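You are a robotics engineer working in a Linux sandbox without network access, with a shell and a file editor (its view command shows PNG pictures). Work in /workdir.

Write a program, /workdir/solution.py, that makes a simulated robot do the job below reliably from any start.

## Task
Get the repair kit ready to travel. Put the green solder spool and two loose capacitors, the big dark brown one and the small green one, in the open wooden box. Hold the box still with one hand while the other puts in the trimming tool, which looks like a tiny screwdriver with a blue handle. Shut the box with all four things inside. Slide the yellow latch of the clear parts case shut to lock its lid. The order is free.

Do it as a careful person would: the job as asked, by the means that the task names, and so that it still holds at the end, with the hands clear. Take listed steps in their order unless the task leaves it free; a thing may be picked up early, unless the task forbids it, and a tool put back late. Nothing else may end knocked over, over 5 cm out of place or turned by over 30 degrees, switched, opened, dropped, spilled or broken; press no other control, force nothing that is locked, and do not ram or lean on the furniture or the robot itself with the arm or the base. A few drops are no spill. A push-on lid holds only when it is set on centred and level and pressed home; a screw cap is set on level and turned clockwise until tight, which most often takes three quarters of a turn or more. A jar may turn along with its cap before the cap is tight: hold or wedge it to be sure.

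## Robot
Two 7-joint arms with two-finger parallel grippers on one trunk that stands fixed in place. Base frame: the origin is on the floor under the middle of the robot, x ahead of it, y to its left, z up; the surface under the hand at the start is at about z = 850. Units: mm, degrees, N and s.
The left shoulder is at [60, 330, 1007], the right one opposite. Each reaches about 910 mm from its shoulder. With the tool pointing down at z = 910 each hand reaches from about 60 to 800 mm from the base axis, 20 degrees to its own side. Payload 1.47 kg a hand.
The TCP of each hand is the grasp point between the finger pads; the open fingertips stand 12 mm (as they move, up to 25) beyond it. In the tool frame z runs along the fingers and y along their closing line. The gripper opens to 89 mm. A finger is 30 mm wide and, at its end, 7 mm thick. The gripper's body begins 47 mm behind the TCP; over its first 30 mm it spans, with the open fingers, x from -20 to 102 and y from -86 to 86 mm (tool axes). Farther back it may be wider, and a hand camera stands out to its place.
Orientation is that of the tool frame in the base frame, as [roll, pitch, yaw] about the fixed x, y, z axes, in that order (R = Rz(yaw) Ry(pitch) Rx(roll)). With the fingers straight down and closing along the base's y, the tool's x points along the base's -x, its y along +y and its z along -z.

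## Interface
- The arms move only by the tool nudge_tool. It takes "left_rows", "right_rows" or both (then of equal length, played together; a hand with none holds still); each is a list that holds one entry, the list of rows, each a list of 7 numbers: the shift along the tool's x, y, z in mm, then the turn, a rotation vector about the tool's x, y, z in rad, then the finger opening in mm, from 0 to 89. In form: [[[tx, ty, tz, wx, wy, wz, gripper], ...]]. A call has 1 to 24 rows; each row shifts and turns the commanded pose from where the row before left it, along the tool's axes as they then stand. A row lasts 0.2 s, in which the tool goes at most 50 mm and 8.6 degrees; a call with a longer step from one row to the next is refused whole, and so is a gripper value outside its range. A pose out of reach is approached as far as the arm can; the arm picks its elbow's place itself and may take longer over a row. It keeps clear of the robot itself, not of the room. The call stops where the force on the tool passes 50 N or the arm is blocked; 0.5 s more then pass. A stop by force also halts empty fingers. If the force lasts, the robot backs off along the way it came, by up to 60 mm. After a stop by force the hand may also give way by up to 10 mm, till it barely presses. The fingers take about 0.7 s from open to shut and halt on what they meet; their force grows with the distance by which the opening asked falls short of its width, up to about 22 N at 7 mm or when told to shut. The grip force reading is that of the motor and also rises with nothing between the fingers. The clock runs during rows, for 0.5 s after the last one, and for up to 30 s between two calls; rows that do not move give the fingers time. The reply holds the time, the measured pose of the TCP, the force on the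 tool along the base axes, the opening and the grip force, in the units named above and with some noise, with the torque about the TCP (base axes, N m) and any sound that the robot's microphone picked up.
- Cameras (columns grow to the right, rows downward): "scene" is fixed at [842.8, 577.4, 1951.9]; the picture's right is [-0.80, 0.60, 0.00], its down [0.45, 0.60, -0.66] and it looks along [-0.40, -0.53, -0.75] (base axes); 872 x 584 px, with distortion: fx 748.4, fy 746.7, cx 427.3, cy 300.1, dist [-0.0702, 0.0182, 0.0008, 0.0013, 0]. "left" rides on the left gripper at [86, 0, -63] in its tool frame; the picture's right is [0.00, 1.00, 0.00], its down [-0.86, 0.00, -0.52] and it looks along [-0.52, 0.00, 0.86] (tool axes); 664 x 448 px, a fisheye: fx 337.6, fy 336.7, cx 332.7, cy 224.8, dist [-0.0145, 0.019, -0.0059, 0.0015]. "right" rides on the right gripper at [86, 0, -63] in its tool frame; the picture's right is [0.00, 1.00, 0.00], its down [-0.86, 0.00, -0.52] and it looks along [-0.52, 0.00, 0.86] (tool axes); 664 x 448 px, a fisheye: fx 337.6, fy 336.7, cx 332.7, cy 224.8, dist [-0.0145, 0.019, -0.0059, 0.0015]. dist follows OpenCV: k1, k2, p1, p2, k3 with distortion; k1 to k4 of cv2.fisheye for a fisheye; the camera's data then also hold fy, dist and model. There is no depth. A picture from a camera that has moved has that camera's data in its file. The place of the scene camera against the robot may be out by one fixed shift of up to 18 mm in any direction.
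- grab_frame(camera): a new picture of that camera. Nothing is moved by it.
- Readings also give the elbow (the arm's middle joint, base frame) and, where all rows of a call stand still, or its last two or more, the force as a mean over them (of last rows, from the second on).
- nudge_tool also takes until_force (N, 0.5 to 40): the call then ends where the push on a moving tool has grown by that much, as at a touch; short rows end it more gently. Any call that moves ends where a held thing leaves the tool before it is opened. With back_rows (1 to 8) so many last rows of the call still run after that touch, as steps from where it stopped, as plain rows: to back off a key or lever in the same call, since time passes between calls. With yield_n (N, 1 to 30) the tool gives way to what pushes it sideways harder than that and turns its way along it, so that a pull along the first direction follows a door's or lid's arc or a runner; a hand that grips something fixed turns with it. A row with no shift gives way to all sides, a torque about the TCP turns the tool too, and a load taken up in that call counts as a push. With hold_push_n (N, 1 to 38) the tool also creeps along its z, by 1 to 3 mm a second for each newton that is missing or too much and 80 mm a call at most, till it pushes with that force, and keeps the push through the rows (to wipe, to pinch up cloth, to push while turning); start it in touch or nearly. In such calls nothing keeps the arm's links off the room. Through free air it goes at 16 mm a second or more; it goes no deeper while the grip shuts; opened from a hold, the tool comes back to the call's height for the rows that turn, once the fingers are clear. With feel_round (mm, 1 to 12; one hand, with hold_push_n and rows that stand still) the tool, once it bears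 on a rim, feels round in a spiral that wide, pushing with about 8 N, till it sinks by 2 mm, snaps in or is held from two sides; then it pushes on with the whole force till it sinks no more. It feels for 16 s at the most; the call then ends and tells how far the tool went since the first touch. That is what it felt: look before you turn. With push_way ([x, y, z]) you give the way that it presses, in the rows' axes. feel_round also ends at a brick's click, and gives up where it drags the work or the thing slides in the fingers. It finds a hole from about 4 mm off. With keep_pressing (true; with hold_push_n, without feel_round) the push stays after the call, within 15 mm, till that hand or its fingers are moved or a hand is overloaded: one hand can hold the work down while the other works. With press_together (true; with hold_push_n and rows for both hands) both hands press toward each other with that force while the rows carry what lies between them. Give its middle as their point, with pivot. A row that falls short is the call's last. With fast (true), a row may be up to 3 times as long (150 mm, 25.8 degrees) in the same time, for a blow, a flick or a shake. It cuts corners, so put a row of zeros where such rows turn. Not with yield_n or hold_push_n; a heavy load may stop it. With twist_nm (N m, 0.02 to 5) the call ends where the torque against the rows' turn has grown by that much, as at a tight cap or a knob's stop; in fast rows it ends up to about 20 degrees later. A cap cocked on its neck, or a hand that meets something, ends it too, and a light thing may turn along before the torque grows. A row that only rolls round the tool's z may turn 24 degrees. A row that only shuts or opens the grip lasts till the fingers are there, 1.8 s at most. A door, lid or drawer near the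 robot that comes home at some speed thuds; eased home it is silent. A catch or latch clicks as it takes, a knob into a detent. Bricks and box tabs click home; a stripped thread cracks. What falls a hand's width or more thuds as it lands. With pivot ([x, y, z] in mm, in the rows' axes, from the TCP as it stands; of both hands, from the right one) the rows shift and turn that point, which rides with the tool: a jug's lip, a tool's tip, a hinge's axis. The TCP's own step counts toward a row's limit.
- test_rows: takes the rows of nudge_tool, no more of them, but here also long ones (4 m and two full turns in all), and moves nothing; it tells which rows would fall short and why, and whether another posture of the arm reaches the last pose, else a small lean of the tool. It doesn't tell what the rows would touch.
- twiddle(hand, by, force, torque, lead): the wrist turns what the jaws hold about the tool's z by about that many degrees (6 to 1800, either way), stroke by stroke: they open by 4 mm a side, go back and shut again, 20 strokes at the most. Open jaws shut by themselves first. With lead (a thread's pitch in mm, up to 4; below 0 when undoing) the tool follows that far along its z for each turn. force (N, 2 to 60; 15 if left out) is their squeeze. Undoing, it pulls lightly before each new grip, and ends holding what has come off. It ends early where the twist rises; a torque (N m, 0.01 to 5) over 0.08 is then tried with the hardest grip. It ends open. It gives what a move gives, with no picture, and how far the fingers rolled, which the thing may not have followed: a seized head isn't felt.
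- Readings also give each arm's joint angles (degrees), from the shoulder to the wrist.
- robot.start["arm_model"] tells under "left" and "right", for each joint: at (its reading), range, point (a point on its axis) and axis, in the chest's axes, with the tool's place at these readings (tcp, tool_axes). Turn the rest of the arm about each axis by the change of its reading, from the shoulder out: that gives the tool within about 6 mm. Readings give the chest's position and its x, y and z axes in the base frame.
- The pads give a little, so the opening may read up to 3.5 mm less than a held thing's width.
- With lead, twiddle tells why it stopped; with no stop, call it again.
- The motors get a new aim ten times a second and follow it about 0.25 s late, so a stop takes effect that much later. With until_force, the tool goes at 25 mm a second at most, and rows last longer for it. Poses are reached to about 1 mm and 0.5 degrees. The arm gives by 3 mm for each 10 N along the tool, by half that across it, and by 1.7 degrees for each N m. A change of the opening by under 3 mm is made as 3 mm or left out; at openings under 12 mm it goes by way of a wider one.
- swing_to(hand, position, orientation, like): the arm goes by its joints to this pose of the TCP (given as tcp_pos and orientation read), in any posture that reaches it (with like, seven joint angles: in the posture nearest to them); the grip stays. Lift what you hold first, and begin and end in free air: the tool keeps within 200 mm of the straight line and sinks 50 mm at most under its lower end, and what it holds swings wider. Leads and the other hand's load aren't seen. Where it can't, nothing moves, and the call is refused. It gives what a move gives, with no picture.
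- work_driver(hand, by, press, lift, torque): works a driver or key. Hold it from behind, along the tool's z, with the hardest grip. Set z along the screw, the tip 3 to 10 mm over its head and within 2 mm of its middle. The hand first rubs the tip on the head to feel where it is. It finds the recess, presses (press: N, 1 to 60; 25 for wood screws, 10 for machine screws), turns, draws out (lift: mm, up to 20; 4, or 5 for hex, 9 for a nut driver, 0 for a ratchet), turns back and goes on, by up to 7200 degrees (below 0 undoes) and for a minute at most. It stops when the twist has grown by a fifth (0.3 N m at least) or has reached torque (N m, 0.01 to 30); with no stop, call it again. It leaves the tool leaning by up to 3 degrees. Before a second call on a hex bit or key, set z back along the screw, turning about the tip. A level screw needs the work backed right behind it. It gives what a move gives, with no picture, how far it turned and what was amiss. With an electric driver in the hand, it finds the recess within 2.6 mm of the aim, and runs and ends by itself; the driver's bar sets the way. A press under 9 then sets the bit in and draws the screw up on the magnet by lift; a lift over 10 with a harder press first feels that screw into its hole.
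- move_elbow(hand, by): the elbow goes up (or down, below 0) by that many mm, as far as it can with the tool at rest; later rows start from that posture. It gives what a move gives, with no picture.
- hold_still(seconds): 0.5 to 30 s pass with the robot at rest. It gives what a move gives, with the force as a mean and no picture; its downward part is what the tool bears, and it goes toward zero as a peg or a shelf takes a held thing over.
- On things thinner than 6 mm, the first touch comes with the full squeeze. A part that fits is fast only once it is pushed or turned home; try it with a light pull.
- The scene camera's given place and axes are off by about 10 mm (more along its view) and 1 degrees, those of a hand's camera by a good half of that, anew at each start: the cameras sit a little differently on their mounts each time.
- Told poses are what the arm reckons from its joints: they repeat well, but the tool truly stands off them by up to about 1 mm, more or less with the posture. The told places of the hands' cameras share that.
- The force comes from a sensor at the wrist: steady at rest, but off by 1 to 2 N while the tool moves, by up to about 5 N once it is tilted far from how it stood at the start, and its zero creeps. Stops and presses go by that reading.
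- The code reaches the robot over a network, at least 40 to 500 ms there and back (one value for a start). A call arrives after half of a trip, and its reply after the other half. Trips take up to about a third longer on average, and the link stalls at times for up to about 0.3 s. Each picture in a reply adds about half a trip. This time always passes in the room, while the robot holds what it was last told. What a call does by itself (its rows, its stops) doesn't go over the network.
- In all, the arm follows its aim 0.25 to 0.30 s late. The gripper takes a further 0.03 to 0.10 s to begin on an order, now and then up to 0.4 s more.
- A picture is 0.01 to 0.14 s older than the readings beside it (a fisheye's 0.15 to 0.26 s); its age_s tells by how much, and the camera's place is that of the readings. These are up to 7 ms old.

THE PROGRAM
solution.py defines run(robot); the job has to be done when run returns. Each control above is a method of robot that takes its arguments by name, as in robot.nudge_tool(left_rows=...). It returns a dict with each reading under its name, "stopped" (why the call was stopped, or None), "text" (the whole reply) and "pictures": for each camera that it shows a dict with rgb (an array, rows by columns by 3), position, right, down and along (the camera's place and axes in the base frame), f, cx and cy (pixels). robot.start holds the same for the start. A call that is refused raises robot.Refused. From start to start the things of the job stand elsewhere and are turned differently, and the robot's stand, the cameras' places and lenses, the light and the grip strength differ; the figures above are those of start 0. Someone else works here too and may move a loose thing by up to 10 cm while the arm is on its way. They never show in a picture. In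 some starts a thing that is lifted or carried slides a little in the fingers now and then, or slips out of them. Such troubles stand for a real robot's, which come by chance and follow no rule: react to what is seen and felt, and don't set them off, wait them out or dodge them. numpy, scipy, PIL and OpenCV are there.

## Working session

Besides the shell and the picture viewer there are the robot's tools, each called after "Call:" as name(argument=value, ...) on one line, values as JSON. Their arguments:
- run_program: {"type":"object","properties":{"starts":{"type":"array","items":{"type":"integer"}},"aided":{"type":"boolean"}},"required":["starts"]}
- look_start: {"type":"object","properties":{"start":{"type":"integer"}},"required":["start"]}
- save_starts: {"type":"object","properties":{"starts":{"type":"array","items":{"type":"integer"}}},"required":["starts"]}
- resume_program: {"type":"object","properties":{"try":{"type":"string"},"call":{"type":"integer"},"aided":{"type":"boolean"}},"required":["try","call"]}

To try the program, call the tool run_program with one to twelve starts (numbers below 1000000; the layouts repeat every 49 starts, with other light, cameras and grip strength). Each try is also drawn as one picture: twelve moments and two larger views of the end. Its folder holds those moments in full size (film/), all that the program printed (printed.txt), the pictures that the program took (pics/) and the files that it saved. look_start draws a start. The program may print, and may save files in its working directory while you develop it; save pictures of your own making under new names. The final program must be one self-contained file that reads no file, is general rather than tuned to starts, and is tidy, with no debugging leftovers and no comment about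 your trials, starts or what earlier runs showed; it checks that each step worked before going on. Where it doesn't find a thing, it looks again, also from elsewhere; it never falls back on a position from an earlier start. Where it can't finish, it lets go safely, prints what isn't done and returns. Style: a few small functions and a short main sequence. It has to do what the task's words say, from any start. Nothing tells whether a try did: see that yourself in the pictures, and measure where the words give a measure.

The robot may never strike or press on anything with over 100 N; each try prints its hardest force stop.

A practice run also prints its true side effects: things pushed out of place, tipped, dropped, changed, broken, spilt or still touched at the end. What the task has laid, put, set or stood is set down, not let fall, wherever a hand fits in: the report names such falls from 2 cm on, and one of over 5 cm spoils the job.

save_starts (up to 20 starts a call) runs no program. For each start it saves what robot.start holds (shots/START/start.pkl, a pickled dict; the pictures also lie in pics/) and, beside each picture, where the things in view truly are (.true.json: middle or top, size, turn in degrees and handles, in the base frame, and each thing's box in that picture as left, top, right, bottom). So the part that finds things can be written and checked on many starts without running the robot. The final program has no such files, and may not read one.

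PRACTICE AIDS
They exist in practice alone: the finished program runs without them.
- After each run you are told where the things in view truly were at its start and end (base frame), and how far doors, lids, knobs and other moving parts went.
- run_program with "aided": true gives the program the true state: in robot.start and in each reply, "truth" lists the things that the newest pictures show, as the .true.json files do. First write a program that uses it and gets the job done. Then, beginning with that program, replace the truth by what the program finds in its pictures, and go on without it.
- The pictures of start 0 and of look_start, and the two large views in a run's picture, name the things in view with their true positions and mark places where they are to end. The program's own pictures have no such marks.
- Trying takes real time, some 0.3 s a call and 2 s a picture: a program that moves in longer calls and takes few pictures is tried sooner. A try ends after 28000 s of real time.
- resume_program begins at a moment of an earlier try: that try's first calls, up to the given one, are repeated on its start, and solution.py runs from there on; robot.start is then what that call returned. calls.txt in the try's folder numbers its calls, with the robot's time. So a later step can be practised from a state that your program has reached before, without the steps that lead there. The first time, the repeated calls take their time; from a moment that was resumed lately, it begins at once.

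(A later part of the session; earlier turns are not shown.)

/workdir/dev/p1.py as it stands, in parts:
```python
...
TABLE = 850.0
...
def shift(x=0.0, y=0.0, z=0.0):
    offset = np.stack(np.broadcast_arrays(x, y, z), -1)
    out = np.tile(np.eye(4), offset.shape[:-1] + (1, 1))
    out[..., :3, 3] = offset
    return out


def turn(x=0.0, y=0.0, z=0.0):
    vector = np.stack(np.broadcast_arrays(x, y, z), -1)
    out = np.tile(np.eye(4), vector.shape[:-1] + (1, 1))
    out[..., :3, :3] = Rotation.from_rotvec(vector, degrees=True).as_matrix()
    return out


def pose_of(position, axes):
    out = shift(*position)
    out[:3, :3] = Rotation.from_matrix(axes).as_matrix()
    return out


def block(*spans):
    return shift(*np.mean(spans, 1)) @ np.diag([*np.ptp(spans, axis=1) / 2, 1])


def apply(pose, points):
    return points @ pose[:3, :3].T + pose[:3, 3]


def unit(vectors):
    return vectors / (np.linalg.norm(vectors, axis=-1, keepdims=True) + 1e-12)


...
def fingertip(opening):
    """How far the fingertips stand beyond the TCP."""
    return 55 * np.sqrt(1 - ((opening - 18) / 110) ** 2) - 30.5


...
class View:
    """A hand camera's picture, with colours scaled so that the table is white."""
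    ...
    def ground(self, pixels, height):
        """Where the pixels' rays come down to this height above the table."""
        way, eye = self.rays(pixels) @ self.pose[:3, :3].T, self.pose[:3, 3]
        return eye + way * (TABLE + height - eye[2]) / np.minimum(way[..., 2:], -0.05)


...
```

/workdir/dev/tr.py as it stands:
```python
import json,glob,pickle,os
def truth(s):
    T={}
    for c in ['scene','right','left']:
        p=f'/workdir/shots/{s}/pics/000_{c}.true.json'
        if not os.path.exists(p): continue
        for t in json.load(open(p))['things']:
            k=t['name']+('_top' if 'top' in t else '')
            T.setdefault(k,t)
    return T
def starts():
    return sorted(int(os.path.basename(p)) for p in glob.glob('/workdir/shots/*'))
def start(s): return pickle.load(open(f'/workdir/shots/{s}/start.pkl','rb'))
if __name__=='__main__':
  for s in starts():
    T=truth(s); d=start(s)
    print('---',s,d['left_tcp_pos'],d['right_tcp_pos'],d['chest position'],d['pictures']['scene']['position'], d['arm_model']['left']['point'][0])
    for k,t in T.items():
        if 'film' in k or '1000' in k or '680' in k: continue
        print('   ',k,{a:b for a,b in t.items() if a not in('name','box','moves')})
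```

```bash
cd /workdir/dev; cat > t_feat.py <<'EOF'
from p1 import *
import tr,pickle
np.set_printoptions(precision=3,suppress=True,linewidth=170)
names={'spool':'solder spool','big':'4700 microfarad radial capacitor','small':'470 microfarad 50 volt radial capacitor','tool':'trimming tool','core':'empty label core'}
F=[]
for s in tr.starts():
    T=tr.truth(s)
    for c in('left','right'):
        v=View(tr.start(s)['pictures'][c])
        chroma=np.ptp(v.tint,axis=2)
        fg=((v.grey<0.5)|(chroma>0.1)).astype(np.uint8)
        fg=cv2.morphologyEx(fg,cv2.MORPH_CLOSE,np.ones((3,3),np.uint8))
        n,lab,st,ce=cv2.connectedComponentsWithStats(fg)
        for i in range(1,n):
            if not 25<st[i,4]<6000: continue
            px=np.argwhere(lab==i)[:,::-1]
            if px.min()<2 or px[:,0].max()>661 or px[:,1].max()>445: continue
            g=v.ground(px,10)[:,:2]; (cx,cy),(a,b),ang=cv2.minAreaRect(g.astype(np.float32))
            if not(100<cx<T['case latch']['centre'][0] and -520<cy<420): continue
            d={k:np.hypot(cx-T[m]['centre'][0],cy-T[m]['centre'][1]) for k,m in names.items() if m in T}
            k=min(d,key=d.get); k=k if d[k]<38 else 'other'
            m=lab==i; rgb=np.median(v.rgb[m],0); t=v.tint[m]
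            F.append((k,s,c,max(a,b),min(a,b),np.median(v.grey[m]),*np.percentile(t[:,0]-t[:,1],[20,50,80]),*np.percentile(t[:,2]-t[:,1],[20,50,80]),cx,cy,st[i,4]))
for k in names:
    A=np.array([f[3:] for f in F if f[0]==k]); print(k,len(A)); print(np.percentile(A[:,:9],[0,5,50,95,100],axis=0))
for f in F:
    if f[0]=='other' and f[3]<80 and f[4]>7: print(f[1],f[2],np.array(f[3:]))
EOF
python3 t_feat.py
```

```text
spool 52
[[16.542  3.136  0.29  -0.245 -0.232 -0.156 -0.158 -0.148 -0.103]
 [37.839 17.246  0.332 -0.24  -0.21  -0.14  -0.152 -0.137 -0.094]
 [53.921 42.462  0.389 -0.195 -0.152 -0.095 -0.127 -0.099 -0.065]
 [63.394 46.251  0.594 -0.092 -0.088 -0.039 -0.056 -0.052 -0.031]
 [69.708 49.759  0.623 -0.073 -0.045 -0.017 -0.053 -0.036 -0.022]]
big 58
[[28.948  3.301  0.238 -0.011  0.003  0.013 -0.061 -0.03  -0.007]
 [30.823  4.751  0.276 -0.009  0.01   0.028 -0.053 -0.018  0.005]
 [34.425 18.161  0.365 -0.     0.019  0.06  -0.03  -0.006  0.028]
 [41.546 25.747  0.419  0.014  0.042  0.099 -0.004  0.012  0.041]
 [44.171 32.801  0.445  0.028  0.065  0.1    0.012  0.024  0.043]]
small 50
[[17.783  2.337  0.295 -0.13  -0.076 -0.048 -0.094 -0.038 -0.014]
 [18.215  5.553  0.324 -0.115 -0.069 -0.046 -0.074 -0.035 -0.007]
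 [21.642 11.968  0.386 -0.075 -0.052 -0.026 -0.039 -0.011  0.014]
 [27.762 17.817  0.441 -0.056 -0.033 -0.003 -0.013  0.005  0.023]
 [32.985 24.468  0.447 -0.05  -0.013  0.004 -0.004  0.009  0.026]]
tool 57
[[42.862 11.319  0.232 -0.085 -0.071 -0.037  0.08   0.17   0.194]
 [43.798 12.299  0.257 -0.082 -0.067 -0.031  0.088  0.198  0.253]
 [46.465 13.409  0.284 -0.067 -0.053 -0.02   0.121  0.259  0.3  ]
 [50.565 17.544  0.314 -0.051 -0.032 -0.011  0.176  0.299  0.329]
 [52.8   18.274  0.396 -0.032 -0.025 -0.006  0.214  0.313  0.337]]
core 20
[[33.936 25.497  0.25   0.023  0.06   0.085 -0.101 -0.091 -0.077]
 [35.227 25.621  0.257  0.038  0.066  0.087 -0.1   -0.089 -0.075]
 [41.437 26.733  0.334  0.059  0.082  0.09  -0.092 -0.083 -0.06 ]
 [62.28  27.77   0.386  0.072  0.086  0.095 -0.087 -0.062 -0.031]
 [62.298 28.068  0.392  0.075  0.087  0.099 -0.083 -0.059 -0.019]]
0 left [  22.731   19.203    0.45     0.007    0.009    0.01    -0.02    -0.018   -0.015  617.846 -200.896   51.   ]
0 right [ 12.939  10.111   0.409   0.003   0.006   0.009  -0.025  -0.019  -0.016 602.732 -37.836  43.   ]
1 left [  62.067   26.864    0.36     0.066    0.081    0.089   -0.093   -0.085   -0.068  351.531 -323.732  311.   ]
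1 right [  41.069   26.373    0.353    0.052    0.078    0.087   -0.09    -0.081   -0.053  347.782 -302.098  510.   ]
2 right [  42.525   31.246    0.312    0.049    0.076    0.088   -0.092   -0.079   -0.047  303.665 -366.499  594.   ]
5 left [  55.249   27.21     0.363    0.071    0.082    0.089   -0.094   -0.087   -0.075  339.38  -352.679  371.   ]
5 right [  36.198   26.568    0.314    0.049    0.073    0.092   -0.095   -0.076   -0.052  356.338 -358.238  446.   ]
5 right [  37.207   19.335    0.429    0.005    0.009    0.014   -0.024   -0.018   -0.011  575.411 -144.558   90.   ]
6 left [  63.286   32.998    0.306    0.025    0.073    0.085   -0.092   -0.079   -0.027  363.428 -358.467  356.   ]
6 right [  36.664   27.124    0.27     0.036    0.069    0.089   -0.096   -0.074   -0.043  354.468 -363.177  701.   ]
6 right [ 28.997  17.568   0.442   0.003   0.005   0.007  -0.025  -0.021  -0.012 545.838   9.613 127.   ]
7 right [  40.397   26.563    0.318    0.056    0.083    0.094   -0.1     -0.089   -0.057  358.057 -406.831  483.   ]
8 left [  15.226    7.044    0.456    0.007    0.008    0.011   -0.028   -0.022   -0.019  544.433 -203.65    26.   ]
8 left [ 59.827  35.445   0.417   0.007   0.011   0.015  -0.024  -0.018  -0.013 622.935 -69.449 329.   ]
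8 right [  44.646   29.285    0.337    0.062    0.084    0.092   -0.092   -0.084   -0.058  349.101 -416.652  590.   ]
8 right [  13.794    9.561    0.44     0.006    0.009    0.012   -0.022   -0.016   -0.008  539.78  -198.393   42.   ]
9 left [  57.287   26.328    0.376    0.064    0.082    0.087   -0.09    -0.083   -0.066  390.693 -401.887  290.   ]
9 left [  25.578    8.678    0.452    0.004    0.006    0.008   -0.017   -0.013   -0.009  523.78  -116.873   64.   ]
9 right [  42.376   27.411    0.325    0.05     0.076    0.088   -0.093   -0.08    -0.056  402.913 -425.081  390.   ]
9 right [ 36.698  19.597   0.434   0.004   0.006   0.009  -0.023  -0.019  -0.015 561.215 -79.25   98.   ]
9 right [ 57.757  24.973   0.415   0.004   0.007   0.009  -0.023  -0.019  -0.016 591.85  -64.82  176.   ]
10 left [  57.329   26.677    0.364    0.063    0.081    0.091   -0.096   -0.087   -0.066  347.245 -378.301  254.   ]
10 left [ 26.487   7.701   0.469   0.001   0.006   0.008  -0.02   -0.014  -0.011 483.772 -79.022  41.   ]
12 right [  38.997   29.205    0.334    0.045    0.076    0.094   -0.096   -0.077   -0.045  298.6   -360.352  430.   ]
13 left [  55.784   31.932    0.33     0.055    0.078    0.089   -0.088   -0.081   -0.055  291.228 -318.546  367.   ]
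13 right [  39.04    28.151    0.333    0.042    0.069    0.087   -0.084   -0.066   -0.036  295.231 -316.386  534.   ]
13 right [ 36.108  16.183   0.439   0.007   0.009   0.013  -0.022  -0.015  -0.009 495.203 -91.465 122.   ]
15 left [  57.279   26.922    0.382    0.068    0.084    0.091   -0.095   -0.087   -0.072  350.492 -313.273  331.   ]
15 right [  37.015   26.783    0.357    0.04     0.067    0.084   -0.094   -0.074   -0.043  343.812 -313.294  488.   ]
15 right [ 37.593  16.211   0.445   0.003   0.006   0.009  -0.025  -0.018  -0.013 535.954  69.166 106.   ]
15 right [ 12.716   8.242   0.385   0.007   0.01    0.014  -0.035  -0.031  -0.025 556.031  56.353  31.   ]
16 right [ 14.704   9.613   0.401   0.003   0.006   0.008  -0.016  -0.008  -0.004 511.957   7.56   40.   ]
16 right [ 27.632  24.01    0.45    0.004   0.007   0.012  -0.017  -0.015  -0.01  618.747 -79.626  67.   ]
17 right [  44.891   28.091    0.314    0.056    0.083    0.097   -0.092   -0.079   -0.054  392.258 -319.253  475.   ]
17 right [ 13.524  10.684   0.417   0.003   0.005   0.01   -0.023  -0.016  -0.012 673.701  22.138  38.   ]
18 right [ 73.398  65.116   0.402   0.006   0.009   0.013  -0.025  -0.02   -0.014 556.243 -73.115 548.   ]
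18 right [ 59.62   16.651   0.433   0.006   0.009   0.011  -0.028  -0.023  -0.017 555.995  43.915 133.   ]
19 left [ 33.974  19.895   0.47    0.011   0.014   0.017  -0.024  -0.022  -0.015 541.509 -81.32   78.   ]
19 left [ 44.021  28.091   0.438   0.007   0.01    0.013  -0.023  -0.015  -0.007 555.031 -52.984 192.   ]
19 left [ 32.342   9.545   0.413   0.01    0.012   0.017  -0.029  -0.025  -0.019 650.511 -15.507  57.   ]
19 left [ 21.814  11.493   0.413   0.01    0.013   0.022  -0.03   -0.022  -0.017 658.956  -1.191  50.   ]
19 right [ 60.564  46.576   0.44    0.008   0.011   0.017  -0.021  -0.017  -0.01  527.383 -49.285 285.   ]
19 right [  60.987   42.012    0.428    0.009    0.012    0.016   -0.025   -0.02    -0.015  568.845 -112.82   319.   ]
19 right [ 52.115  35.13    0.448   0.011   0.014   0.017  -0.027  -0.023  -0.019 583.779 -57.379 174.   ]
19 right [ 14.208  10.547   0.435   0.006   0.011   0.014  -0.02   -0.015  -0.011 577.319  10.483  37.   ]
19 right [ 36.918  13.67    0.446   0.011   0.014   0.016  -0.027  -0.023  -0.019 594.734 -14.751  75.   ]
19 right [  35.616   15.198    0.456    0.01     0.012    0.016   -0.024   -0.018   -0.012  618.225 -151.505   61.   ]
19 right [  41.409   24.815    0.442    0.012    0.015    0.019   -0.028   -0.022   -0.017  662.879 -144.273   89.   ]
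20 left [ 31.061  27.123   0.426   0.007   0.011   0.014  -0.023  -0.018  -0.013 545.632 -63.971 104.   ]
21 right [  42.168   27.102    0.318    0.055    0.08     0.089   -0.091   -0.079   -0.056  347.37  -362.469  449.   ]
21 right [ 15.509   9.977   0.448   0.005   0.007   0.01   -0.019  -0.017  -0.013 611.597  -1.325  35.   ]
22 left [  45.113   15.733    0.315   -0.064   -0.049   -0.025    0.105    0.216    0.265  304.731 -186.113  200.   ]
22 left [  55.439   24.645    0.364    0.055    0.08     0.085   -0.087   -0.079   -0.055  343.709 -327.71   223.   ]
22 right [  42.079   26.356    0.343    0.056    0.082    0.091   -0.094   -0.083   -0.057  352.251 -360.121  410.   ]
23 right [ 41.132  17.611   0.42    0.007   0.01    0.016  -0.021  -0.015  -0.009 622.634 -93.943  80.   ]
24 left [ 26.471  18.442   0.434   0.005   0.008   0.01   -0.019  -0.014  -0.01  561.66  -57.595 107.   ]
24 right [ 23.927  15.331   0.418   0.005   0.008   0.013  -0.022  -0.017  -0.01  583.584  65.594  78.   ]
24 right [ 34.655  14.761   0.436   0.008   0.011   0.014  -0.025  -0.021  -0.014 594.661 -85.811  79.   ]
25 left [  50.992   14.345    0.24    -0.064   -0.031   -0.003    0.066    0.199    0.296  246.99  -283.756  202.   ]
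25 right [  42.55    28.082    0.34     0.054    0.077    0.091   -0.1     -0.085   -0.058  346.666 -423.923  405.   ]
26 right [  40.088   27.054    0.325    0.051    0.076    0.089   -0.095   -0.082   -0.056  348.178 -411.278  431.   ]
27 right [  21.527    8.14     0.454    0.001    0.004    0.006   -0.03    -0.025   -0.019  490.697 -155.608   56.   ]
28 left [ 24.573   7.413   0.462   0.008   0.011   0.013  -0.021  -0.018  -0.014 419.986  -7.961  76.   ]
28 right [  44.614   30.411    0.308    0.051    0.082    0.09    -0.097   -0.089   -0.055  301.461 -363.705  693.   ]
28 right [ 13.455   8.517   0.464   0.008   0.009   0.01   -0.026  -0.023  -0.02  566.909   3.068  32.   ]
29 left [  60.415   28.009    0.364    0.065    0.083    0.088   -0.092   -0.086   -0.066  332.417 -368.991  320.   ]
29 right [  42.689   28.372    0.331    0.052    0.078    0.088   -0.094   -0.083   -0.055  349.535 -372.563  540.   ]
50 left [  61.144   32.243    0.339    0.056    0.082    0.089   -0.095   -0.089   -0.059  346.465 -321.618  350.   ]
50 right [  42.195   27.58     0.331    0.05     0.077    0.084   -0.092   -0.082   -0.057  348.977 -306.175  572.   ]
148 left [  58.798   26.241    0.385    0.073    0.085    0.091   -0.093   -0.087   -0.072  350.08  -332.459  266.   ]
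148 right [  41.122   26.681    0.357    0.056    0.08     0.09    -0.096   -0.084   -0.061  354.394 -308.074  666.   ]
148 right [ 36.689  14.016   0.444   0.003   0.007   0.011  -0.025  -0.019  -0.015 546.449 -81.449 100.   ]
```

```bash
cd /workdir/dev; df -h /workdir | tail -1; cat > p2.py <<'EOF'


# ---------------------------------------------------------------- arms

def downward(heading, lean_x=0.0, lean_y=0.0):
    """Fingers down, the camera looking toward heading; then leaned so that the wrist goes toward +x, +y."""
    return turn(x=-np.asarray(lean_y), y=lean_x) @ turn(z=heading) @ turn(y=180)


def hand_blocks(opening):
    gap, tip = opening / 2, fingertip(opening)
    finger = [((-15.7, 15.7), (gap, gap + 7.2), (tip - 41, tip)),
              ((-8.5, 8.5), (gap + 5, gap + 14), (tip - 45, tip - 11)),
              ((-13.5, 13.5), (gap + 4, gap + 24), (tip - 56, tip - 39)),
              ((-13.5, 13.5), (0, gap + 43), (tip - 90, tip - 53))]
    rest = [((-24, 24), (-53, 53), (-78, -47)), ((-38, 38), (-53, 53), (-165, -78)),
            ((-56, -31), (-14, 14), (-120, -82)), ((37, 80), (-10, 10), (-130, -85)),
            ((70, 112), (-20, 20), (-105, -58)), ((-42, 42), (-42, 42), (-300, -165))]
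    return np.array([turn(z=a) @ block(*spans) for spans in finger for a in (0, 180)] + [block(*s) for s in rest])


class Arm:
    def __init__(self, bench, name):
        self.bench, self.name = bench, name
        model, chest = bench.readings["arm_model"][name], np.array(bench.readings["chest position"])
        self.zero = np.array(model["at"])
        self.low, self.high = np.array(model["range"]).T
        self.points, self.axes = model["point"] + chest, unit(np.array(model["axis"]))
        self.home = pose_of(model["tcp"] + chest, np.array(model["tool_axes"]).T)
        self.side = np.sign(self.points[0, 1])
        self.aim, self.opening = self.tool, 89.0
        self.correction = np.eye(4)

    def read(self, what):
        return np.array(self.bench.readings[f"{self.name}_{what}"], float)

    @property
    def tool(self):
        return pose_of(self.read("tcp_pos"), Rotation.from_euler("xyz", self.read("orientation"), True).as_matrix())

    def forward(self, joints):
        """For rows of joint angles: the tool's poses, and the points and axes of the joints."""
        moved, points, axes = np.tile(np.eye(4), (len(joints), 1, 1)), [], []
        for point, axis, angle in zip(self.points, self.axes, (joints - self.zero).T):
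            points.append(moved[:, :3, :3] @ point + moved[:, :3, 3])
            axes.append(moved[:, :3, :3] @ axis)
            moved = moved @ shift(*point) @ turn(*np.outer(axis, angle)) @ shift(*-point)
        return moved @ self.home, np.stack(points, 1), np.stack(axes, 1)

    def solve(self, goals, joints=None):
        """Elbow-up joint angles for these tool poses, and whether each is reached with room to spare."""
        if joints is None:
            wrist = (goals @ (0, 0, -247, 1))[:, :3] - self.points[0]
            bearing = np.degrees(np.arctan2(wrist[:, 1], wrist[:, 0]))
            heading = np.degrees(np.arctan2(goals[:, 1, 0], goals[:, 0, 0]))
            joints = np.tile([0.0, 0, 0, 105, 0, 75, 0], (len(goals), 1))
            joints[:, 0], joints[:, 6] = -self.side * bearing, (self.side * (heading - bearing) + 180) % 360 - 180
        for _ in range(16):
            tools, points, axes = self.forward(joints)
            error = np.c_[(goals - tools)[:, :3, 3] / 300,
                          Rotation.from_matrix(goals[:, :3, :3] @ tools[:, :3, :3].swapaxes(1, 2)).as_rotvec()]
            slope = np.concatenate([np.cross(axes, tools[:, None, :3, 3] - points) / 300, axes], 2)
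            slope[:, 2] = 0
            step = (slope @ np.linalg.solve(slope.swapaxes(1, 2) @ slope + 1e-3 * np.eye(6), error[..., None]))[..., 0]
            joints = joints + np.degrees(step / np.maximum(1, abs(step).max(1, keepdims=True) / 0.5))
        inside = ((joints > self.low + 12) & (joints < self.high - 12)).all(1) & (joints[:, 3] > 25)
        return joints, inside & (abs(error).max(1) < 0.003)

    def call(self, control, **arguments):
        reply = getattr(self.bench.robot, control)(**arguments)
        self.bench.readings = reply
        slack = np.linalg.inv(self.aim) @ self.tool
        if reply["stopped"] or np.linalg.norm(slack[:3, 3]) > 3 or np.trace(slack) < 3.9993:
            self.aim = self.tool
        return reply["stopped"]

    def follow(self, way, opening=None, step=40, **options):
        """Go through these poses in straight lines; gives the reason if the move was stopped."""
        rows, way = [], np.reshape(way, (-1, 4, 4))
        for goal, width in zip(way, np.broadcast_to(self.opening if opening is None else opening, len(way))):
            change = np.linalg.inv(self.aim) @ goal
            spin = Rotation.from_matrix(change[:3, :3]).as_rotvec()
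            count = int(max(np.linalg.norm(change[:3, 3]) / step, np.degrees(np.linalg.norm(spin)) / 8)) + 1
            for i in range(count):
                travel = Rotation.from_rotvec(-spin * i / count).apply(change[:3, 3] / count)
                rows.append([*travel.tolist(), *(spin / count).tolist(), float(width)])
            self.aim, self.opening = goal, float(width)
        end = self.aim
        for first in range(0, len(rows), 24):
            stopped = self.call("nudge_tool", **{self.name + "_rows": [rows[first:first + 24]]}, **options)
            if stopped:
                return stopped
        self.aim = end
        return None

    def grip(self, opening):
        self.opening = float(opening)
        self.call("nudge_tool", **{self.name + "_rows": [[[0, 0, 0, 0, 0, 0, self.opening]]]})
        return float(self.read("width"))

    def swing(self, goal):
        self.aim = goal
        angles = Rotation.from_matrix(goal[:3, :3]).as_euler("xyz", degrees=True)
        return self.call("swing_to", hand=self.name, position=goal[:3, 3].tolist(), orientation=angles.tolist(),
                         like=self.solve(goal[None])[0][0].tolist())

    def snap(self):
        self.call("hold_still", seconds=0.5)
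        return self.bench.robot.grab_frame(camera=self.name)["pictures"][self.name]
EOF
cat > tail.py <<'EOF'


# ---- dev logger
import sys, pickle, time, traceback
class _Proxy:
    def __init__(s, r): s.r=r; s.start=r.start; s.Refused=r.Refused; s.log=[('start',{},r.start)]
    def __getattr__(s, n):
        def f(**k):
            try: rep=getattr(s.r,n)(**k)
            except s.r.Refused as e:
                print('  #',len(s.log),n,'REFUSED',e); raise
            s.log.append((n,k,rep))
            h=k.get('hand') or ('left' if 'left_rows' in k else 'right' if 'right_rows' in k else None)
            extra=[l for l in rep['text'].split('\n') if l.startswith('heard')]
            who=[f.name for f in traceback.extract_stack()[:-1] if f.name not in('call','follow','run','_run','<module>')][-3:]
            if h and h+'_tcp_pos' in rep:
                print('  #',len(s.log)-1,'%.0f'%rep['time_s'],'>'.join(who),h[0],rep[h+'_tcp_pos'],'F',rep[h+'_contact_force'],'w',rep[h+'_width'],'q',[round(a) for a in rep[h+'_joint angles']],rep['stopped'] or '',*extra)
            else: print('  #',len(s.log)-1,'>'.join(who),n,k.get('camera',''),*extra, rep['text'][:300] if n=='test_rows' and 'fall short' in rep['text'] else '')
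            return rep
        return f
_run=run
def run(robot):
    real=sys.stdout; sys.stdout=open('out.txt','w',buffering=1); p=_Proxy(robot); t=time.process_time()
    try: _run(p)
    except BaseException: traceback.print_exc(file=sys.stdout)
    print('cpu %.0f'%(time.process_time()-t),'calls',len(p.log))
    pickle.dump(p.log,open('log.pkl','wb')); sys.stdout.close(); sys.stdout=real
    print(''.join([l for l in open('out.txt') if not l.startswith('  ')][-8:])[-700:])
EOF
cat > x1.py <<'EOF'

class Bench:
    def __init__(s,robot): s.robot=robot; s.readings=robot.start
def run(robot):
    b=Bench(robot); L,R=Arm(b,'left'),Arm(b,'right'); T={}
    def upd(rep):
        for t in rep.get('truth',[]):
            if 'top' not in t: T[t['name']]=t
    upd(robot.start)
    for a in (L,R):
        for x,y,l in((420,240,0),(330,230,20))+(((400,40,15),) if a is R else ()):
            a.swing(shift(x,a.side*y,1130)@downward(0,-l)); a.snap(); upd(b.readings)
        if a is L: a.swing(shift(260,520,1130)@downward(0))
    def visit(a,p,heads,h,w,lean=0):
        G=np.array([shift(p[0],p[1],TABLE+h)@downward(k)@turn(y=lean) for k in heads]); U=G.copy(); U[:,2,3]=1070
        q,ok=a.solve(G); ok&=a.solve(U)[1]
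        if not ok.any(): print('none',p); return
        i=np.argmin(abs(q[:,6])+1e3*~ok); a.swing(U[i]); a.follow(G[i],w); a.snap(); a.follow(U[i])
    box=np.array(T['wooden box']['centre'][:2])
    for n,w in(('trimming tool',30),('solder spool',60),('4700 microfarad radial capacitor',34),('470 microfarad 50 volt radial capacitor',30)):
        t=T[n]; near=np.linalg.norm(box-t['centre'][:2])<190
        visit(R,t['centre'],[t['yaw'],t['yaw']+180],180 if near else 75,89 if near else w)
    t=T['case latch']; visit(R,t['centre'],[-14.5,165],125,20)
    R.swing(shift(260,-520,1130)@downward(0))
    t=T['wooden box']; visit(L,t['centre'],[t['yaw']+180,t['yaw']+90,t['yaw']-90],185,30)
EOF
cat p1.py p2.py x1.py tail.py > ../solution.py
cat > t_ik.py <<'EOF'
exec(open('p1.py').read()+open('p2.py').read()+open('x1.py').read())
import tr,time,types
np.set_printoptions(precision=0,suppress=True,linewidth=170)
b=Bench(types.SimpleNamespace(start=tr.start(0))); L,R=Arm(b,'left'),Arm(b,'right')
for a in(L,R):
    G=np.array([shift(x,a.side*y,1130)@downward(0,-l) for x,y,l in((420,240,0),(330,230,20),(400,40,15),(260,520,0))]); t=time.time(); print(*a.solve(G),time.time()-t)
G=np.array([shift(190,-352,z)@downward(h,l) for z in (885,1070) for h in(133,-47) for l in (0,-20)]); print(*R.solve(G))
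EOF
python3 t_ik.py
```

```text
/dev/vda        252G  1.8G   80G   3% /
[[  14.  -19.    0.  110.   -0.   90. -166.]
 [  28.  -51.    0.  136.   -9.   77. -152.]
 [  46.  -14.    0.  109.  -11.   75. -132.]
 [ -44.  -37.    0.  123.   -0.   95.  136.]] [False  True  True  True] 0.015066385269165039
[[  14.  -19.    0.  110.   -0.   90. -166.]
 [  28.  -51.    0.  136.   -9.   77. -152.]
 [  46.  -14.    0.  109.  -11.   75. -132.]
 [ -44.  -37.    0.  123.   -0.   95.  136.]] [False  True  True  True] 0.014373064041137695
[[ -10.  -88.    0.  180.   -0.   87.   37.]
 [ -34. -145.    0.  190.   13.  117.   20.]
 [ -10.  -87.    0.  180.   -0.   87. -143.]
 [ -34. -145.    0.  190.   12.  117. -160.]
 [ -10.  -70.    0.  146.   -0.  104.   37.]
 [ -28.  -91.    0.  154.    9.   99.   22.]
 [ -10.  -70.    0.  146.   -0.  104. -143.]
 [ -28.  -91.    0.  154.    9.   99. -158.]] [False False False False  True  True  True  True]
```

```bash
cd /workdir/dev; sed -i 's/a.swing(shift(x,a.side\*y,1130)@downward(0,-l))/a.swing(shift(x,a.side*y,1130)@downward(a.side*12,-l))/' x1.py; cat p1.py p2.py x1.py tail.py > ../solution.py
```

```text
(no output)
```

Call:
run_program(starts=[2,4,8,18,19,27], aided=true)

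```text
start 2: the program ran to its end; ended at 77 s after 47 calls; force stops 0; side effects: none; picture: runs/010_start2/film.png
truly, at the start (base frame, mm): solder spool middle [231.0, -98.0, 861.0], turned 161.0 degrees; wooden box top [251.0, 193.0, 860.0], turned 137.0 degrees; 4700 microfarad radial capacitor middle [204.0, 70.0, 859.0], turned -71.0 degrees; wooden box middle [251.0, 193.0, 873.0], turned 137.0 degrees; 470 microfarad 50 volt radial capacitor middle [261.0, -205.0, 856.0], turned 104.0 degrees; trimming tool middle [291.0, 29.0, 854.0], turned 74.0 degrees; wooden box lid middle [298.0, 150.0, 942.0], turned to 105.0 degrees (shut 0.0, open 105.0); case latch middle [574.0, -249.0, 907.0], slid to 0.0 (shut 12.0, open 0.0); 1000 microfarad axial capacitor middle [450.0, -84.0, 857.0], turned -14.0 degrees; 1000 microfarad axial capacitor middle [473.0, -119.0, 857.0], turned -26.0 degrees; 1000 microfarad axial capacitor middle [425.0, -48.0, 857.0], turned -27.0 degrees; 1000 microfarad axial capacitor middle [448.0, -64.0, 858.0], turned -14.0 degrees; 1000 microfarad axial capacitor middle [476.0, -104.0, 860.0], turned 157.0 degrees; 1000 microfarad axial capacitor middle [492.0, -135.0, 860.0], turned 46.0 degrees; 1000 microfarad axial capacitor middle [474.0, -75.0, 857.0], turned -25.0 degrees; 1000 microfarad axial capacitor middle [439.0, -28.0, 857.0], turned -160.0 degrees
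truly, at the end (base frame, mm): solder spool middle [231.0, -98.0, 861.0], turned 161.0 degrees; wooden box top [251.0, 193.0, 860.0], turned 137.0 degrees; 4700 microfarad radial capacitor middle [204.0, 70.0, 859.0], turned -71.0 degrees; wooden box middle [251.0, 193.0, 873.0], turned 137.0 degrees; 470 microfarad 50 volt radial capacitor middle [261.0, -205.0, 856.0], turned 104.0 degrees; trimming tool middle [291.0, 29.0, 854.0], turned 74.0 degrees; wooden box lid middle [298.0, 150.0, 942.0], turned to 105.0 degrees (shut 0.0, open 105.0); case latch middle [574.0, -249.0, 907.0], slid to 0.0 (shut 12.0, open 0.0); empty label core middle [300.0, -360.0, 863.0], turned -90.0 degrees; 1000 microfarad axial capacitor middle [428.0, -15.0, 862.0], turned 22.0 degrees; 1000 microfarad axial capacitor middle [460.0, 3.0, 858.0], turned 33.0 degrees; 1000 microfarad axial capacitor middle [439.0, -28.0, 857.0], turned -160.0 degrees; 1000 microfarad axial capacitor middle [425.0, -48.0, 857.0], turned -27.0 degrees; 1000 microfarad axial capacitor middle [492.0, 26.0, 860.0], turned 29.0 degrees; 1000 microfarad axial capacitor middle [471.0, -11.0, 857.0], turned 30.0 degrees; 680 microfarad radial capacitor middle [447.0, -361.0, 856.0], turned 121.0 degrees
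truly, parts that move: wooden box lid turns from 0 (shut) to 105 (open) degrees: 105 at the start, 105 to 105 on the way, 105 at the end; case latch slides from 12 (shut) to 0 (open) mm: 0 at the start, 0 to 0 on the way, 0 at the end; tester switch slides from 0 (shut) to 14 (open) mm: 0 at the start, 0 to 0 on the way, 0 at the end; tester start key slides from 0 (shut) to 2 (open) mm: -0 at the start, -0 to -0 on the way, -0 at the end; tester cover turns from 0 (shut) to 100 (open) degrees: -0 at the start, -0 to -0 on the way, -0 at the end; tester dial turns from 0 (shut) to 120 (open) degrees: 0 at the start, 0 to 0 on the way, 0 at the end; parts case lid turns from 0 (shut) to 180 (open) degrees: -0 at the start, -0 to -0 on the way, -0 at the end
cpu 1 calls 48

start 4: the program ran to its end; ended at 58 s after 42 calls; force stops 0; side effects: none; picture: runs/010_start4/film.png
truly, at the start (base frame, mm): solder spool middle [327.0, -85.0, 861.0], turned -69.0 degrees; wooden box top [224.0, 83.0, 860.0], turned 40.0 degrees; 4700 microfarad radial capacitor middle [348.0, 91.0, 859.0], turned 115.0 degrees; wooden box middle [224.0, 83.0, 873.0], turned 40.0 degrees; 470 microfarad 50 volt radial capacitor middle [190.0, -352.0, 856.0], turned 133.0 degrees; trimming tool middle [277.0, -243.0, 854.0], turned 148.0 degrees; wooden box lid middle [175.0, 41.0, 942.0], turned to 105.0 degrees (shut 0.0, open 105.0); case latch middle [574.0, -249.0, 907.0], slid to 0.0 (shut 12.0, open 0.0); empty label core middle [300.0, -360.0, 863.0], turned -90.0 degrees; 680 microfarad radial capacitor middle [451.0, -340.0, 856.0], turned -95.0 degrees; 680 microfarad radial capacitor middle [467.0, -332.0, 856.0], turned -82.0 degrees; 680 microfarad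 radial capacitor middle [461.0, -347.0, 858.0], turned 98.0 degrees; 680 microfarad radial capacitor middle [447.0, -361.0, 856.0], turned 121.0 degrees; 680 microfarad radial capacitor middle [478.0, -329.0, 856.0], turned -134.0 degrees; 680 microfarad radial capacitor middle [486.0, -338.0, 860.0], turned -134.0 degrees; 680 microfarad radial capacitor middle [476.0, -351.0, 856.0], turned 97.0 degrees
truly, at the end (base frame, mm): solder spool middle [327.0, -85.0, 861.0], turned -69.0 degrees; wooden box top [224.0, 83.0, 860.0], turned 40.0 degrees; 4700 microfarad radial capacitor middle [348.0, 91.0, 859.0], turned 115.0 degrees; wooden box middle [224.0, 83.0, 873.0], turned 40.0 degrees; 470 microfarad 50 volt radial capacitor middle [190.0, -352.0, 856.0], turned 133.0 degrees; trimming tool middle [277.0, -243.0, 854.0], turned 148.0 degrees; wooden box lid middle [175.0, 41.0, 942.0], turned to 105.0 degrees (shut 0.0, open 105.0); case latch middle [574.0, -249.0, 907.0], slid to 0.0 (shut 12.0, open 0.0); 1000 microfarad axial capacitor middle [428.0, -15.0, 862.0], turned 22.0 degrees; empty label core middle [300.0, -360.0, 863.0], turned -90.0 degrees; 1000 microfarad axial capacitor middle [425.0, -48.0, 857.0], turned -27.0 degrees; 1000 microfarad axial capacitor middle [439.0, -28.0, 857.0], turned -160.0 degrees; 1000 microfarad axial capacitor middle [460.0, 3.0, 858.0], turned 33.0 degrees; 1000 microfarad axial capacitor middle [471.0, -11.0, 857.0], turned 30.0 degrees; 1000 microfarad axial capacitor middle [461.0, -38.0, 857.0], turned 44.0 degrees; 1000 microfarad axial capacitor middle [448.0, -64.0, 858.0], turned -14.0 degrees
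truly, parts that move: wooden box lid turns from 0 (shut) to 105 (open) degrees: 105 at the start, 105 to 105 on the way, 105 at the end; case latch slides from 12 (shut) to 0 (open) mm: 0 at the start, 0 to 0 on the way, 0 at the end; tester switch slides from 0 (shut) to 14 (open) mm: 0 at the start, 0 to 0 on the way, 0 at the end; tester start key slides from 0 (shut) to 2 (open) mm: -0 at the start, -0 to -0 on the way, -0 at the end; tester cover turns from 0 (shut) to 100 (open) degrees: -0 at the start, -0 to -0 on the way, -0 at the end; parts case lid turns from 0 (shut) to 180 (open) degrees: -0 at the start, -0 to -0 on the way, -0 at the end; tester dial turns from 0 (shut) to 120 (open) degrees: 0 at the start, 0 to 0 on the way, 0 at the end
none [190.0, -352.0, 856.0]
cpu 1 calls 43

start 8: the program ran to its end; ended at 83 s after 47 calls; force stops 0; side effects: none; picture: runs/010_start8/film.png
truly, at the start (base frame, mm): solder spool middle [356.0, 53.0, 861.0], turned 89.0 degrees; wooden box top [340.0, 178.0, 860.0], turned 67.0 degrees; 4700 microfarad radial capacitor middle [272.0, 32.0, 859.0], turned -7.0 degrees; wooden box middle [340.0, 178.0, 873.0], turned 67.0 degrees; 470 microfarad 50 volt radial capacitor middle [263.0, -385.0, 856.0], turned 14.0 degrees; trimming tool middle [428.0, -331.0, 854.0], turned -90.0 degrees; wooden box lid middle [315.0, 119.0, 942.0], turned to 105.0 degrees (shut 0.0, open 105.0); case latch middle [624.0, -299.0, 907.0], slid to 0.0 (shut 12.0, open 0.0); 1000 microfarad axial capacitor middle [475.0, -98.0, 857.0], turned -27.0 degrees; 1000 microfarad axial capacitor middle [500.0, -134.0, 857.0], turned -14.0 degrees; 1000 microfarad axial capacitor middle [498.0, -114.0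, 858.0], turned -14.0 degrees; 1000 microfarad axial capacitor middle [523.0, -169.0, 857.0], turned -26.0 degrees; 1000 microfarad axial capacitor middle [526.0, -154.0, 860.0], turned 157.0 degrees; 1000 microfarad axial capacitor middle [478.0, -65.0, 862.0], turned 22.0 degrees; 1000 microfarad axial capacitor middle [489.0, -78.0, 857.0], turned -160.0 degrees; 1000 microfarad axial capacitor middle [524.0, -125.0, 857.0], turned -25.0 degrees
truly, at the end (base frame, mm): solder spool middle [356.0, 53.0, 861.0], turned 89.0 degrees; wooden box top [340.0, 178.0, 860.0], turned 67.0 degrees; 4700 microfarad radial capacitor middle [272.0, 32.0, 859.0], turned -7.0 degrees; wooden box middle [340.0, 178.0, 873.0], turned 67.0 degrees; 470 microfarad 50 volt radial capacitor middle [263.0, -385.0, 856.0], turned 14.0 degrees; trimming tool middle [428.0, -331.0, 854.0], turned -90.0 degrees; wooden box lid middle [315.0, 119.0, 942.0], turned to 105.0 degrees (shut 0.0, open 105.0); case latch middle [624.0, -299.0, 907.0], slid to 0.0 (shut 12.0, open 0.0); empty label core middle [350.0, -410.0, 863.0], turned -90.0 degrees; tester switch middle [505.0, 437.0, 908.0], slid to 0.0 (shut 0.0, open 14.0); 1000 microfarad axial capacitor middle [478.0, -65.0, 862.0], turned 22.0 degrees; 1000 microfarad axial capacitor middle [510.0, -47.0, 858.0], turned 33.0 degrees; 1000 microfarad axial capacitor middle [542.0, -24.0, 860.0], turned 29.0 degrees; 1000 microfarad axial capacitor middle [489.0, -78.0, 857.0], turned -160.0 degrees; 1000 microfarad axial capacitor middle [521.0, -61.0, 857.0], turned 30.0 degrees; 1000 microfarad axial capacitor middle [475.0, -98.0, 857.0], turned -27.0 degrees
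truly, parts that move: wooden box lid turns from 0 (shut) to 105 (open) degrees: 105 at the start, 105 to 105 on the way, 105 at the end; case latch slides from 12 (shut) to 0 (open) mm: 0 at the start, 0 to 0 on the way, 0 at the end; tester switch slides from 0 (shut) to 14 (open) mm: 0 at the start, 0 to 0 on the way, 0 at the end; tester start key slides from 0 (shut) to 2 (open) mm: -0 at the start, -0 to -0 on the way, -0 at the end; tester cover turns from 0 (shut) to 100 (open) degrees: -0 at the start, -0 to -0 on the way, -0 at the end; parts case lid turns from 0 (shut) to 180 (open) degrees: -0 at the start, -0 to -0 on the way, -0 at the end; tester dial turns from 0 (shut) to 120 (open) degrees: 0 at the start, 0 to 0 on the way, 0 at the end
cpu 1 calls 48

start 18: the program ran to its end; ended at 64 s after 47 calls; force stops 0; side effects: none; picture: runs/010_start18/film.png
truly, at the start (base frame, mm): solder spool middle [449.0, -21.0, 861.0], turned -163.0 degrees; wooden box top [385.0, 123.0, 860.0], turned -51.0 degrees; 4700 microfarad radial capacitor middle [345.0, -60.0, 859.0], turned -101.0 degrees; wooden box middle [385.0, 123.0, 873.0], turned -51.0 degrees; 470 microfarad 50 volt radial capacitor middle [461.0, -227.0, 856.0], turned 4.0 degrees; trimming tool middle [337.0, -279.0, 854.0], turned 68.0 degrees; wooden box lid middle [344.0, 172.0, 942.0], turned to 105.0 degrees (shut 0.0, open 105.0); case latch middle [674.0, -199.0, 907.0], slid to 0.0 (shut 12.0, open 0.0); empty label core middle [400.0, -310.0, 863.0], turned -90.0 degrees; 680 microfarad radial capacitor middle [551.0, -290.0, 856.0], turned -95.0 degrees; 1000 microfarad axial capacitor middle [528.0, 35.0, 862.0], turned 22.0 degrees; 680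 microfarad radial capacitor middle [567.0, -282.0, 856.0], turned -82.0 degrees; 680 microfarad radial capacitor middle [561.0, -297.0, 858.0], turned 98.0 degrees; 1000 microfarad axial capacitor middle [525.0, 2.0, 857.0], turned -27.0 degrees; 680 microfarad radial capacitor middle [547.0, -311.0, 856.0], turned 121.0 degrees; 1000 microfarad axial capacitor middle [539.0, 22.0, 857.0], turned -160.0 degrees
truly, at the end (base frame, mm): solder spool middle [449.0, -21.0, 861.0], turned -163.0 degrees; wooden box top [385.0, 123.0, 860.0], turned -51.0 degrees; 4700 microfarad radial capacitor middle [345.0, -60.0, 859.0], turned -101.0 degrees; wooden box middle [385.0, 123.0, 873.0], turned -51.0 degrees; 470 microfarad 50 volt radial capacitor middle [461.0, -227.0, 856.0], turned 4.0 degrees; trimming tool middle [337.0, -279.0, 854.0], turned 68.0 degrees; wooden box lid middle [344.0, 172.0, 942.0], turned to 105.0 degrees (shut 0.0, open 105.0); case latch middle [674.0, -199.0, 907.0], slid to 0.0 (shut 12.0, open 0.0); 1000 microfarad axial capacitor middle [528.0, 35.0, 862.0], turned 22.0 degrees; 1000 microfarad axial capacitor middle [525.0, 2.0, 857.0], turned -27.0 degrees; 1000 microfarad axial capacitor middle [539.0, 22.0, 857.0], turned -160.0 degrees; 1000 microfarad axial capacitor middle [560.0, 53.0, 858.0], turned 33.0 degrees; 1000 microfarad axial capacitor middle [571.0, 39.0, 857.0], turned 30.0 degrees; 1000 microfarad axial capacitor middle [561.0, 12.0, 857.0], turned 44.0 degrees; 1000 microfarad axial capacitor middle [548.0, -14.0, 858.0], turned -14.0 degrees; 1000 microfarad axial capacitor middle [592.0, 76.0, 860.0], turned 29.0 degrees
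truly, parts that move: wooden box lid turns from 0 (shut) to 105 (open) degrees: 105 at the start, 105 to 105 on the way, 105 at the end; case latch slides from 12 (shut) to 0 (open) mm: 0 at the start, 0 to 0 on the way, 0 at the end; tester switch slides from 0 (shut) to 14 (open) mm: 0 at the start, 0 to 0 on the way, 0 at the end; tester start key slides from 0 (shut) to 2 (open) mm: -0 at the start, -0 to -0 on the way, -0 at the end; parts case lid turns from 0 (shut) to 180 (open) degrees: -0 at the start, -0 to -0 on the way, -0 at the end; tester cover turns from 0 (shut) to 100 (open) degrees: -0 at the start, -0 to -0 on the way, -0 at the end; tester dial turns from 0 (shut) to 120 (open) degrees: 0 at the start, 0 to 0 on the way, 0 at the end
cpu 1 calls 48

start 19: the program ran to its end; ended at 67 s after 47 calls; force stops 0; side effects: none; picture: runs/010_start19/film.png
truly, at the start (base frame, mm): solder spool middle [460.0, -220.0, 861.0], turned -8.0 degrees; wooden box top [494.0, 138.0, 860.0], turned -113.0 degrees; 4700 microfarad radial capacitor middle [298.0, -43.0, 859.0], turned 144.0 degrees; wooden box middle [494.0, 138.0, 873.0], turned -113.0 degrees; 470 microfarad 50 volt radial capacitor middle [410.0, -312.0, 856.0], turned -63.0 degrees; trimming tool middle [383.0, -161.0, 854.0], turned -82.0 degrees; wooden box lid middle [519.0, 197.0, 942.0], turned to 105.0 degrees (shut 0.0, open 105.0); case latch middle [674.0, -249.0, 907.0], slid to 0.0 (shut 12.0, open 0.0); empty label core middle [400.0, -360.0, 863.0], turned -90.0 degrees; 1000 microfarad axial capacitor middle [528.0, -15.0, 862.0], turned 22.0 degrees; 1000 microfarad axial capacitor middle [560.0, 3.0, 858.0], turned 33.0 degrees; 1000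 microfarad axial capacitor middle [539.0, -28.0, 857.0], turned -160.0 degrees; 1000 microfarad axial capacitor middle [525.0, -48.0, 857.0], turned -27.0 degrees; 1000 microfarad axial capacitor middle [571.0, -11.0, 857.0], turned 30.0 degrees; 1000 microfarad axial capacitor middle [592.0, 26.0, 860.0], turned 29.0 degrees; 1000 microfarad axial capacitor middle [561.0, -38.0, 857.0], turned 44.0 degrees
truly, at the end (base frame, mm): solder spool middle [460.0, -220.0, 861.0], turned -8.0 degrees; wooden box top [494.0, 138.0, 860.0], turned -113.0 degrees; 4700 microfarad radial capacitor middle [298.0, -43.0, 859.0], turned 144.0 degrees; wooden box middle [494.0, 138.0, 873.0], turned -113.0 degrees; 470 microfarad 50 volt radial capacitor middle [410.0, -312.0, 856.0], turned -63.0 degrees; trimming tool middle [383.0, -161.0, 854.0], turned -82.0 degrees; wooden box lid middle [519.0, 197.0, 942.0], turned to 105.0 degrees (shut 0.0, open 105.0); case latch middle [674.0, -249.0, 907.0], slid to 0.0 (shut 12.0, open 0.0); 1000 microfarad axial capacitor middle [560.0, 3.0, 858.0], turned 33.0 degrees; 1000 microfarad axial capacitor middle [592.0, 26.0, 860.0], turned 29.0 degrees; 1000 microfarad axial capacitor middle [528.0, -15.0, 862.0], turned 22.0 degrees; 1000 microfarad axial capacitor middle [571.0, -11.0, 857.0], turned 30.0 degrees; 1000 microfarad axial capacitor middle [595.0, 0.0, 858.0], turned -20.0 degrees; 1000 microfarad axial capacitor middle [539.0, -28.0, 857.0], turned -160.0 degrees; 1000 microfarad axial capacitor middle [621.0, 13.0, 858.0], turned 23.0 degrees; 1000 microfarad axial capacitor middle [584.0, -22.0, 857.0], turned -146.0 degrees
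truly, parts that move: wooden box lid turns from 0 (shut) to 105 (open) degrees: 105 at the start, 105 to 105 on the way, 105 at the end; case latch slides from 12 (shut) to 0 (open) mm: 0 at the start, 0 to 0 on the way, 0 at the end; tester switch slides from 0 (shut) to 14 (open) mm: 0 at the start, 0 to 0 on the way, 0 at the end; tester start key slides from 0 (shut) to 2 (open) mm: -0 at the start, -0 to -0 on the way, -0 at the end; tester cover turns from 0 (shut) to 100 (open) degrees: -0 at the start, -0 to -0 on the way, -0 at the end; tester dial turns from 0 (shut) to 120 (open) degrees: 0 at the start, 0 to 0 on the way, 0 at the end; parts case lid turns from 0 (shut) to 180 (open) degrees: -0 at the start, -0 to -0 on the way, -0 at the end
cpu 1 calls 48

start 27: the program ran to its end; ended at 60 s after 47 calls; force stops 0; side effects: none; picture: runs/010_start27/film.png
truly, at the start (base frame, mm): solder spool middle [355.0, -81.0, 861.0], turned 3.0 degrees; wooden box top [264.0, 73.0, 860.0], turned 116.0 degrees; 4700 microfarad radial capacitor middle [402.0, 82.0, 859.0], turned -90.0 degrees; wooden box middle [264.0, 73.0, 873.0], turned 116.0 degrees; 470 microfarad 50 volt radial capacitor middle [270.0, -229.0, 856.0], turned -137.0 degrees; trimming tool middle [215.0, -66.0, 854.0], turned -60.0 degrees; wooden box lid middle [292.0, 16.0, 942.0], turned to 105.0 degrees (shut 0.0, open 105.0); case latch middle [574.0, -249.0, 907.0], slid to 0.0 (shut 12.0, open 0.0); empty label core middle [300.0, -360.0, 863.0], turned -90.0 degrees; film capacitor middle [486.0, -194.0, 854.0], turned -136.0 degrees; 1000 microfarad axial capacitor middle [428.0, -15.0, 862.0], turned 22.0 degrees; 1000 microfarad axial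 capacitor middle [460.0, 3.0, 858.0], turned 33.0 degrees; 1000 microfarad axial capacitor middle [473.0, -119.0, 857.0], turned -26.0 degrees; film capacitor middle [493.0, -227.0, 854.0], turned -3.0 degrees; 680 microfarad radial capacitor middle [451.0, -340.0, 856.0], turned -95.0 degrees; 1000 microfarad axial capacitor middle [492.0, 26.0, 860.0], turned 29.0 degrees
truly, at the end (base frame, mm): solder spool middle [355.0, -81.0, 861.0], turned 3.0 degrees; wooden box top [264.0, 73.0, 860.0], turned 116.0 degrees; 4700 microfarad radial capacitor middle [402.0, 82.0, 859.0], turned -90.0 degrees; wooden box middle [264.0, 73.0, 873.0], turned 116.0 degrees; 470 microfarad 50 volt radial capacitor middle [270.0, -229.0, 856.0], turned -137.0 degrees; trimming tool middle [215.0, -66.0, 854.0], turned -60.0 degrees; wooden box lid middle [292.0, 16.0, 942.0], turned to 105.0 degrees (shut 0.0, open 105.0); case latch middle [574.0, -249.0, 907.0], slid to 0.0 (shut 12.0, open 0.0); 1000 microfarad axial capacitor middle [428.0, -15.0, 862.0], turned 22.0 degrees; 1000 microfarad axial capacitor middle [425.0, -48.0, 857.0], turned -27.0 degrees; 1000 microfarad axial capacitor middle [439.0, -28.0, 857.0], turned -160.0 degrees; 1000 microfarad axial capacitor middle [460.0, 3.0, 858.0], turned 33.0 degrees; 1000 microfarad axial capacitor middle [471.0, -11.0, 857.0], turned 30.0 degrees; 1000 microfarad axial capacitor middle [461.0, -38.0, 857.0], turned 44.0 degrees; 1000 microfarad axial capacitor middle [448.0, -64.0, 858.0], turned -14.0 degrees; empty label core middle [300.0, -360.0, 863.0], turned -90.0 degrees
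truly, parts that move: wooden box lid turns from 0 (shut) to 105 (open) degrees: 105 at the start, 105 to 105 on the way, 105 at the end; case latch slides from 12 (shut) to 0 (open) mm: 0 at the start, 0 to 0 on the way, 0 at the end; tester switch slides from 0 (shut) to 14 (open) mm: 0 at the start, 0 to 0 on the way, 0 at the end; tester start key slides from 0 (shut) to 2 (open) mm: -0 at the start, -0 to -0 on the way, -0 at the end; tester cover turns from 0 (shut) to 100 (open) degrees: -0 at the start, -0 to -0 on the way, -0 at the end; tester dial turns from 0 (shut) to 120 (open) degrees: 0 at the start, 0 to 0 on the way, 0 at the end; parts case lid turns from 0 (shut) to 180 (open) degrees: -0 at the start, -0 to -0 on the way, -0 at the end
cpu 1 calls 48
```

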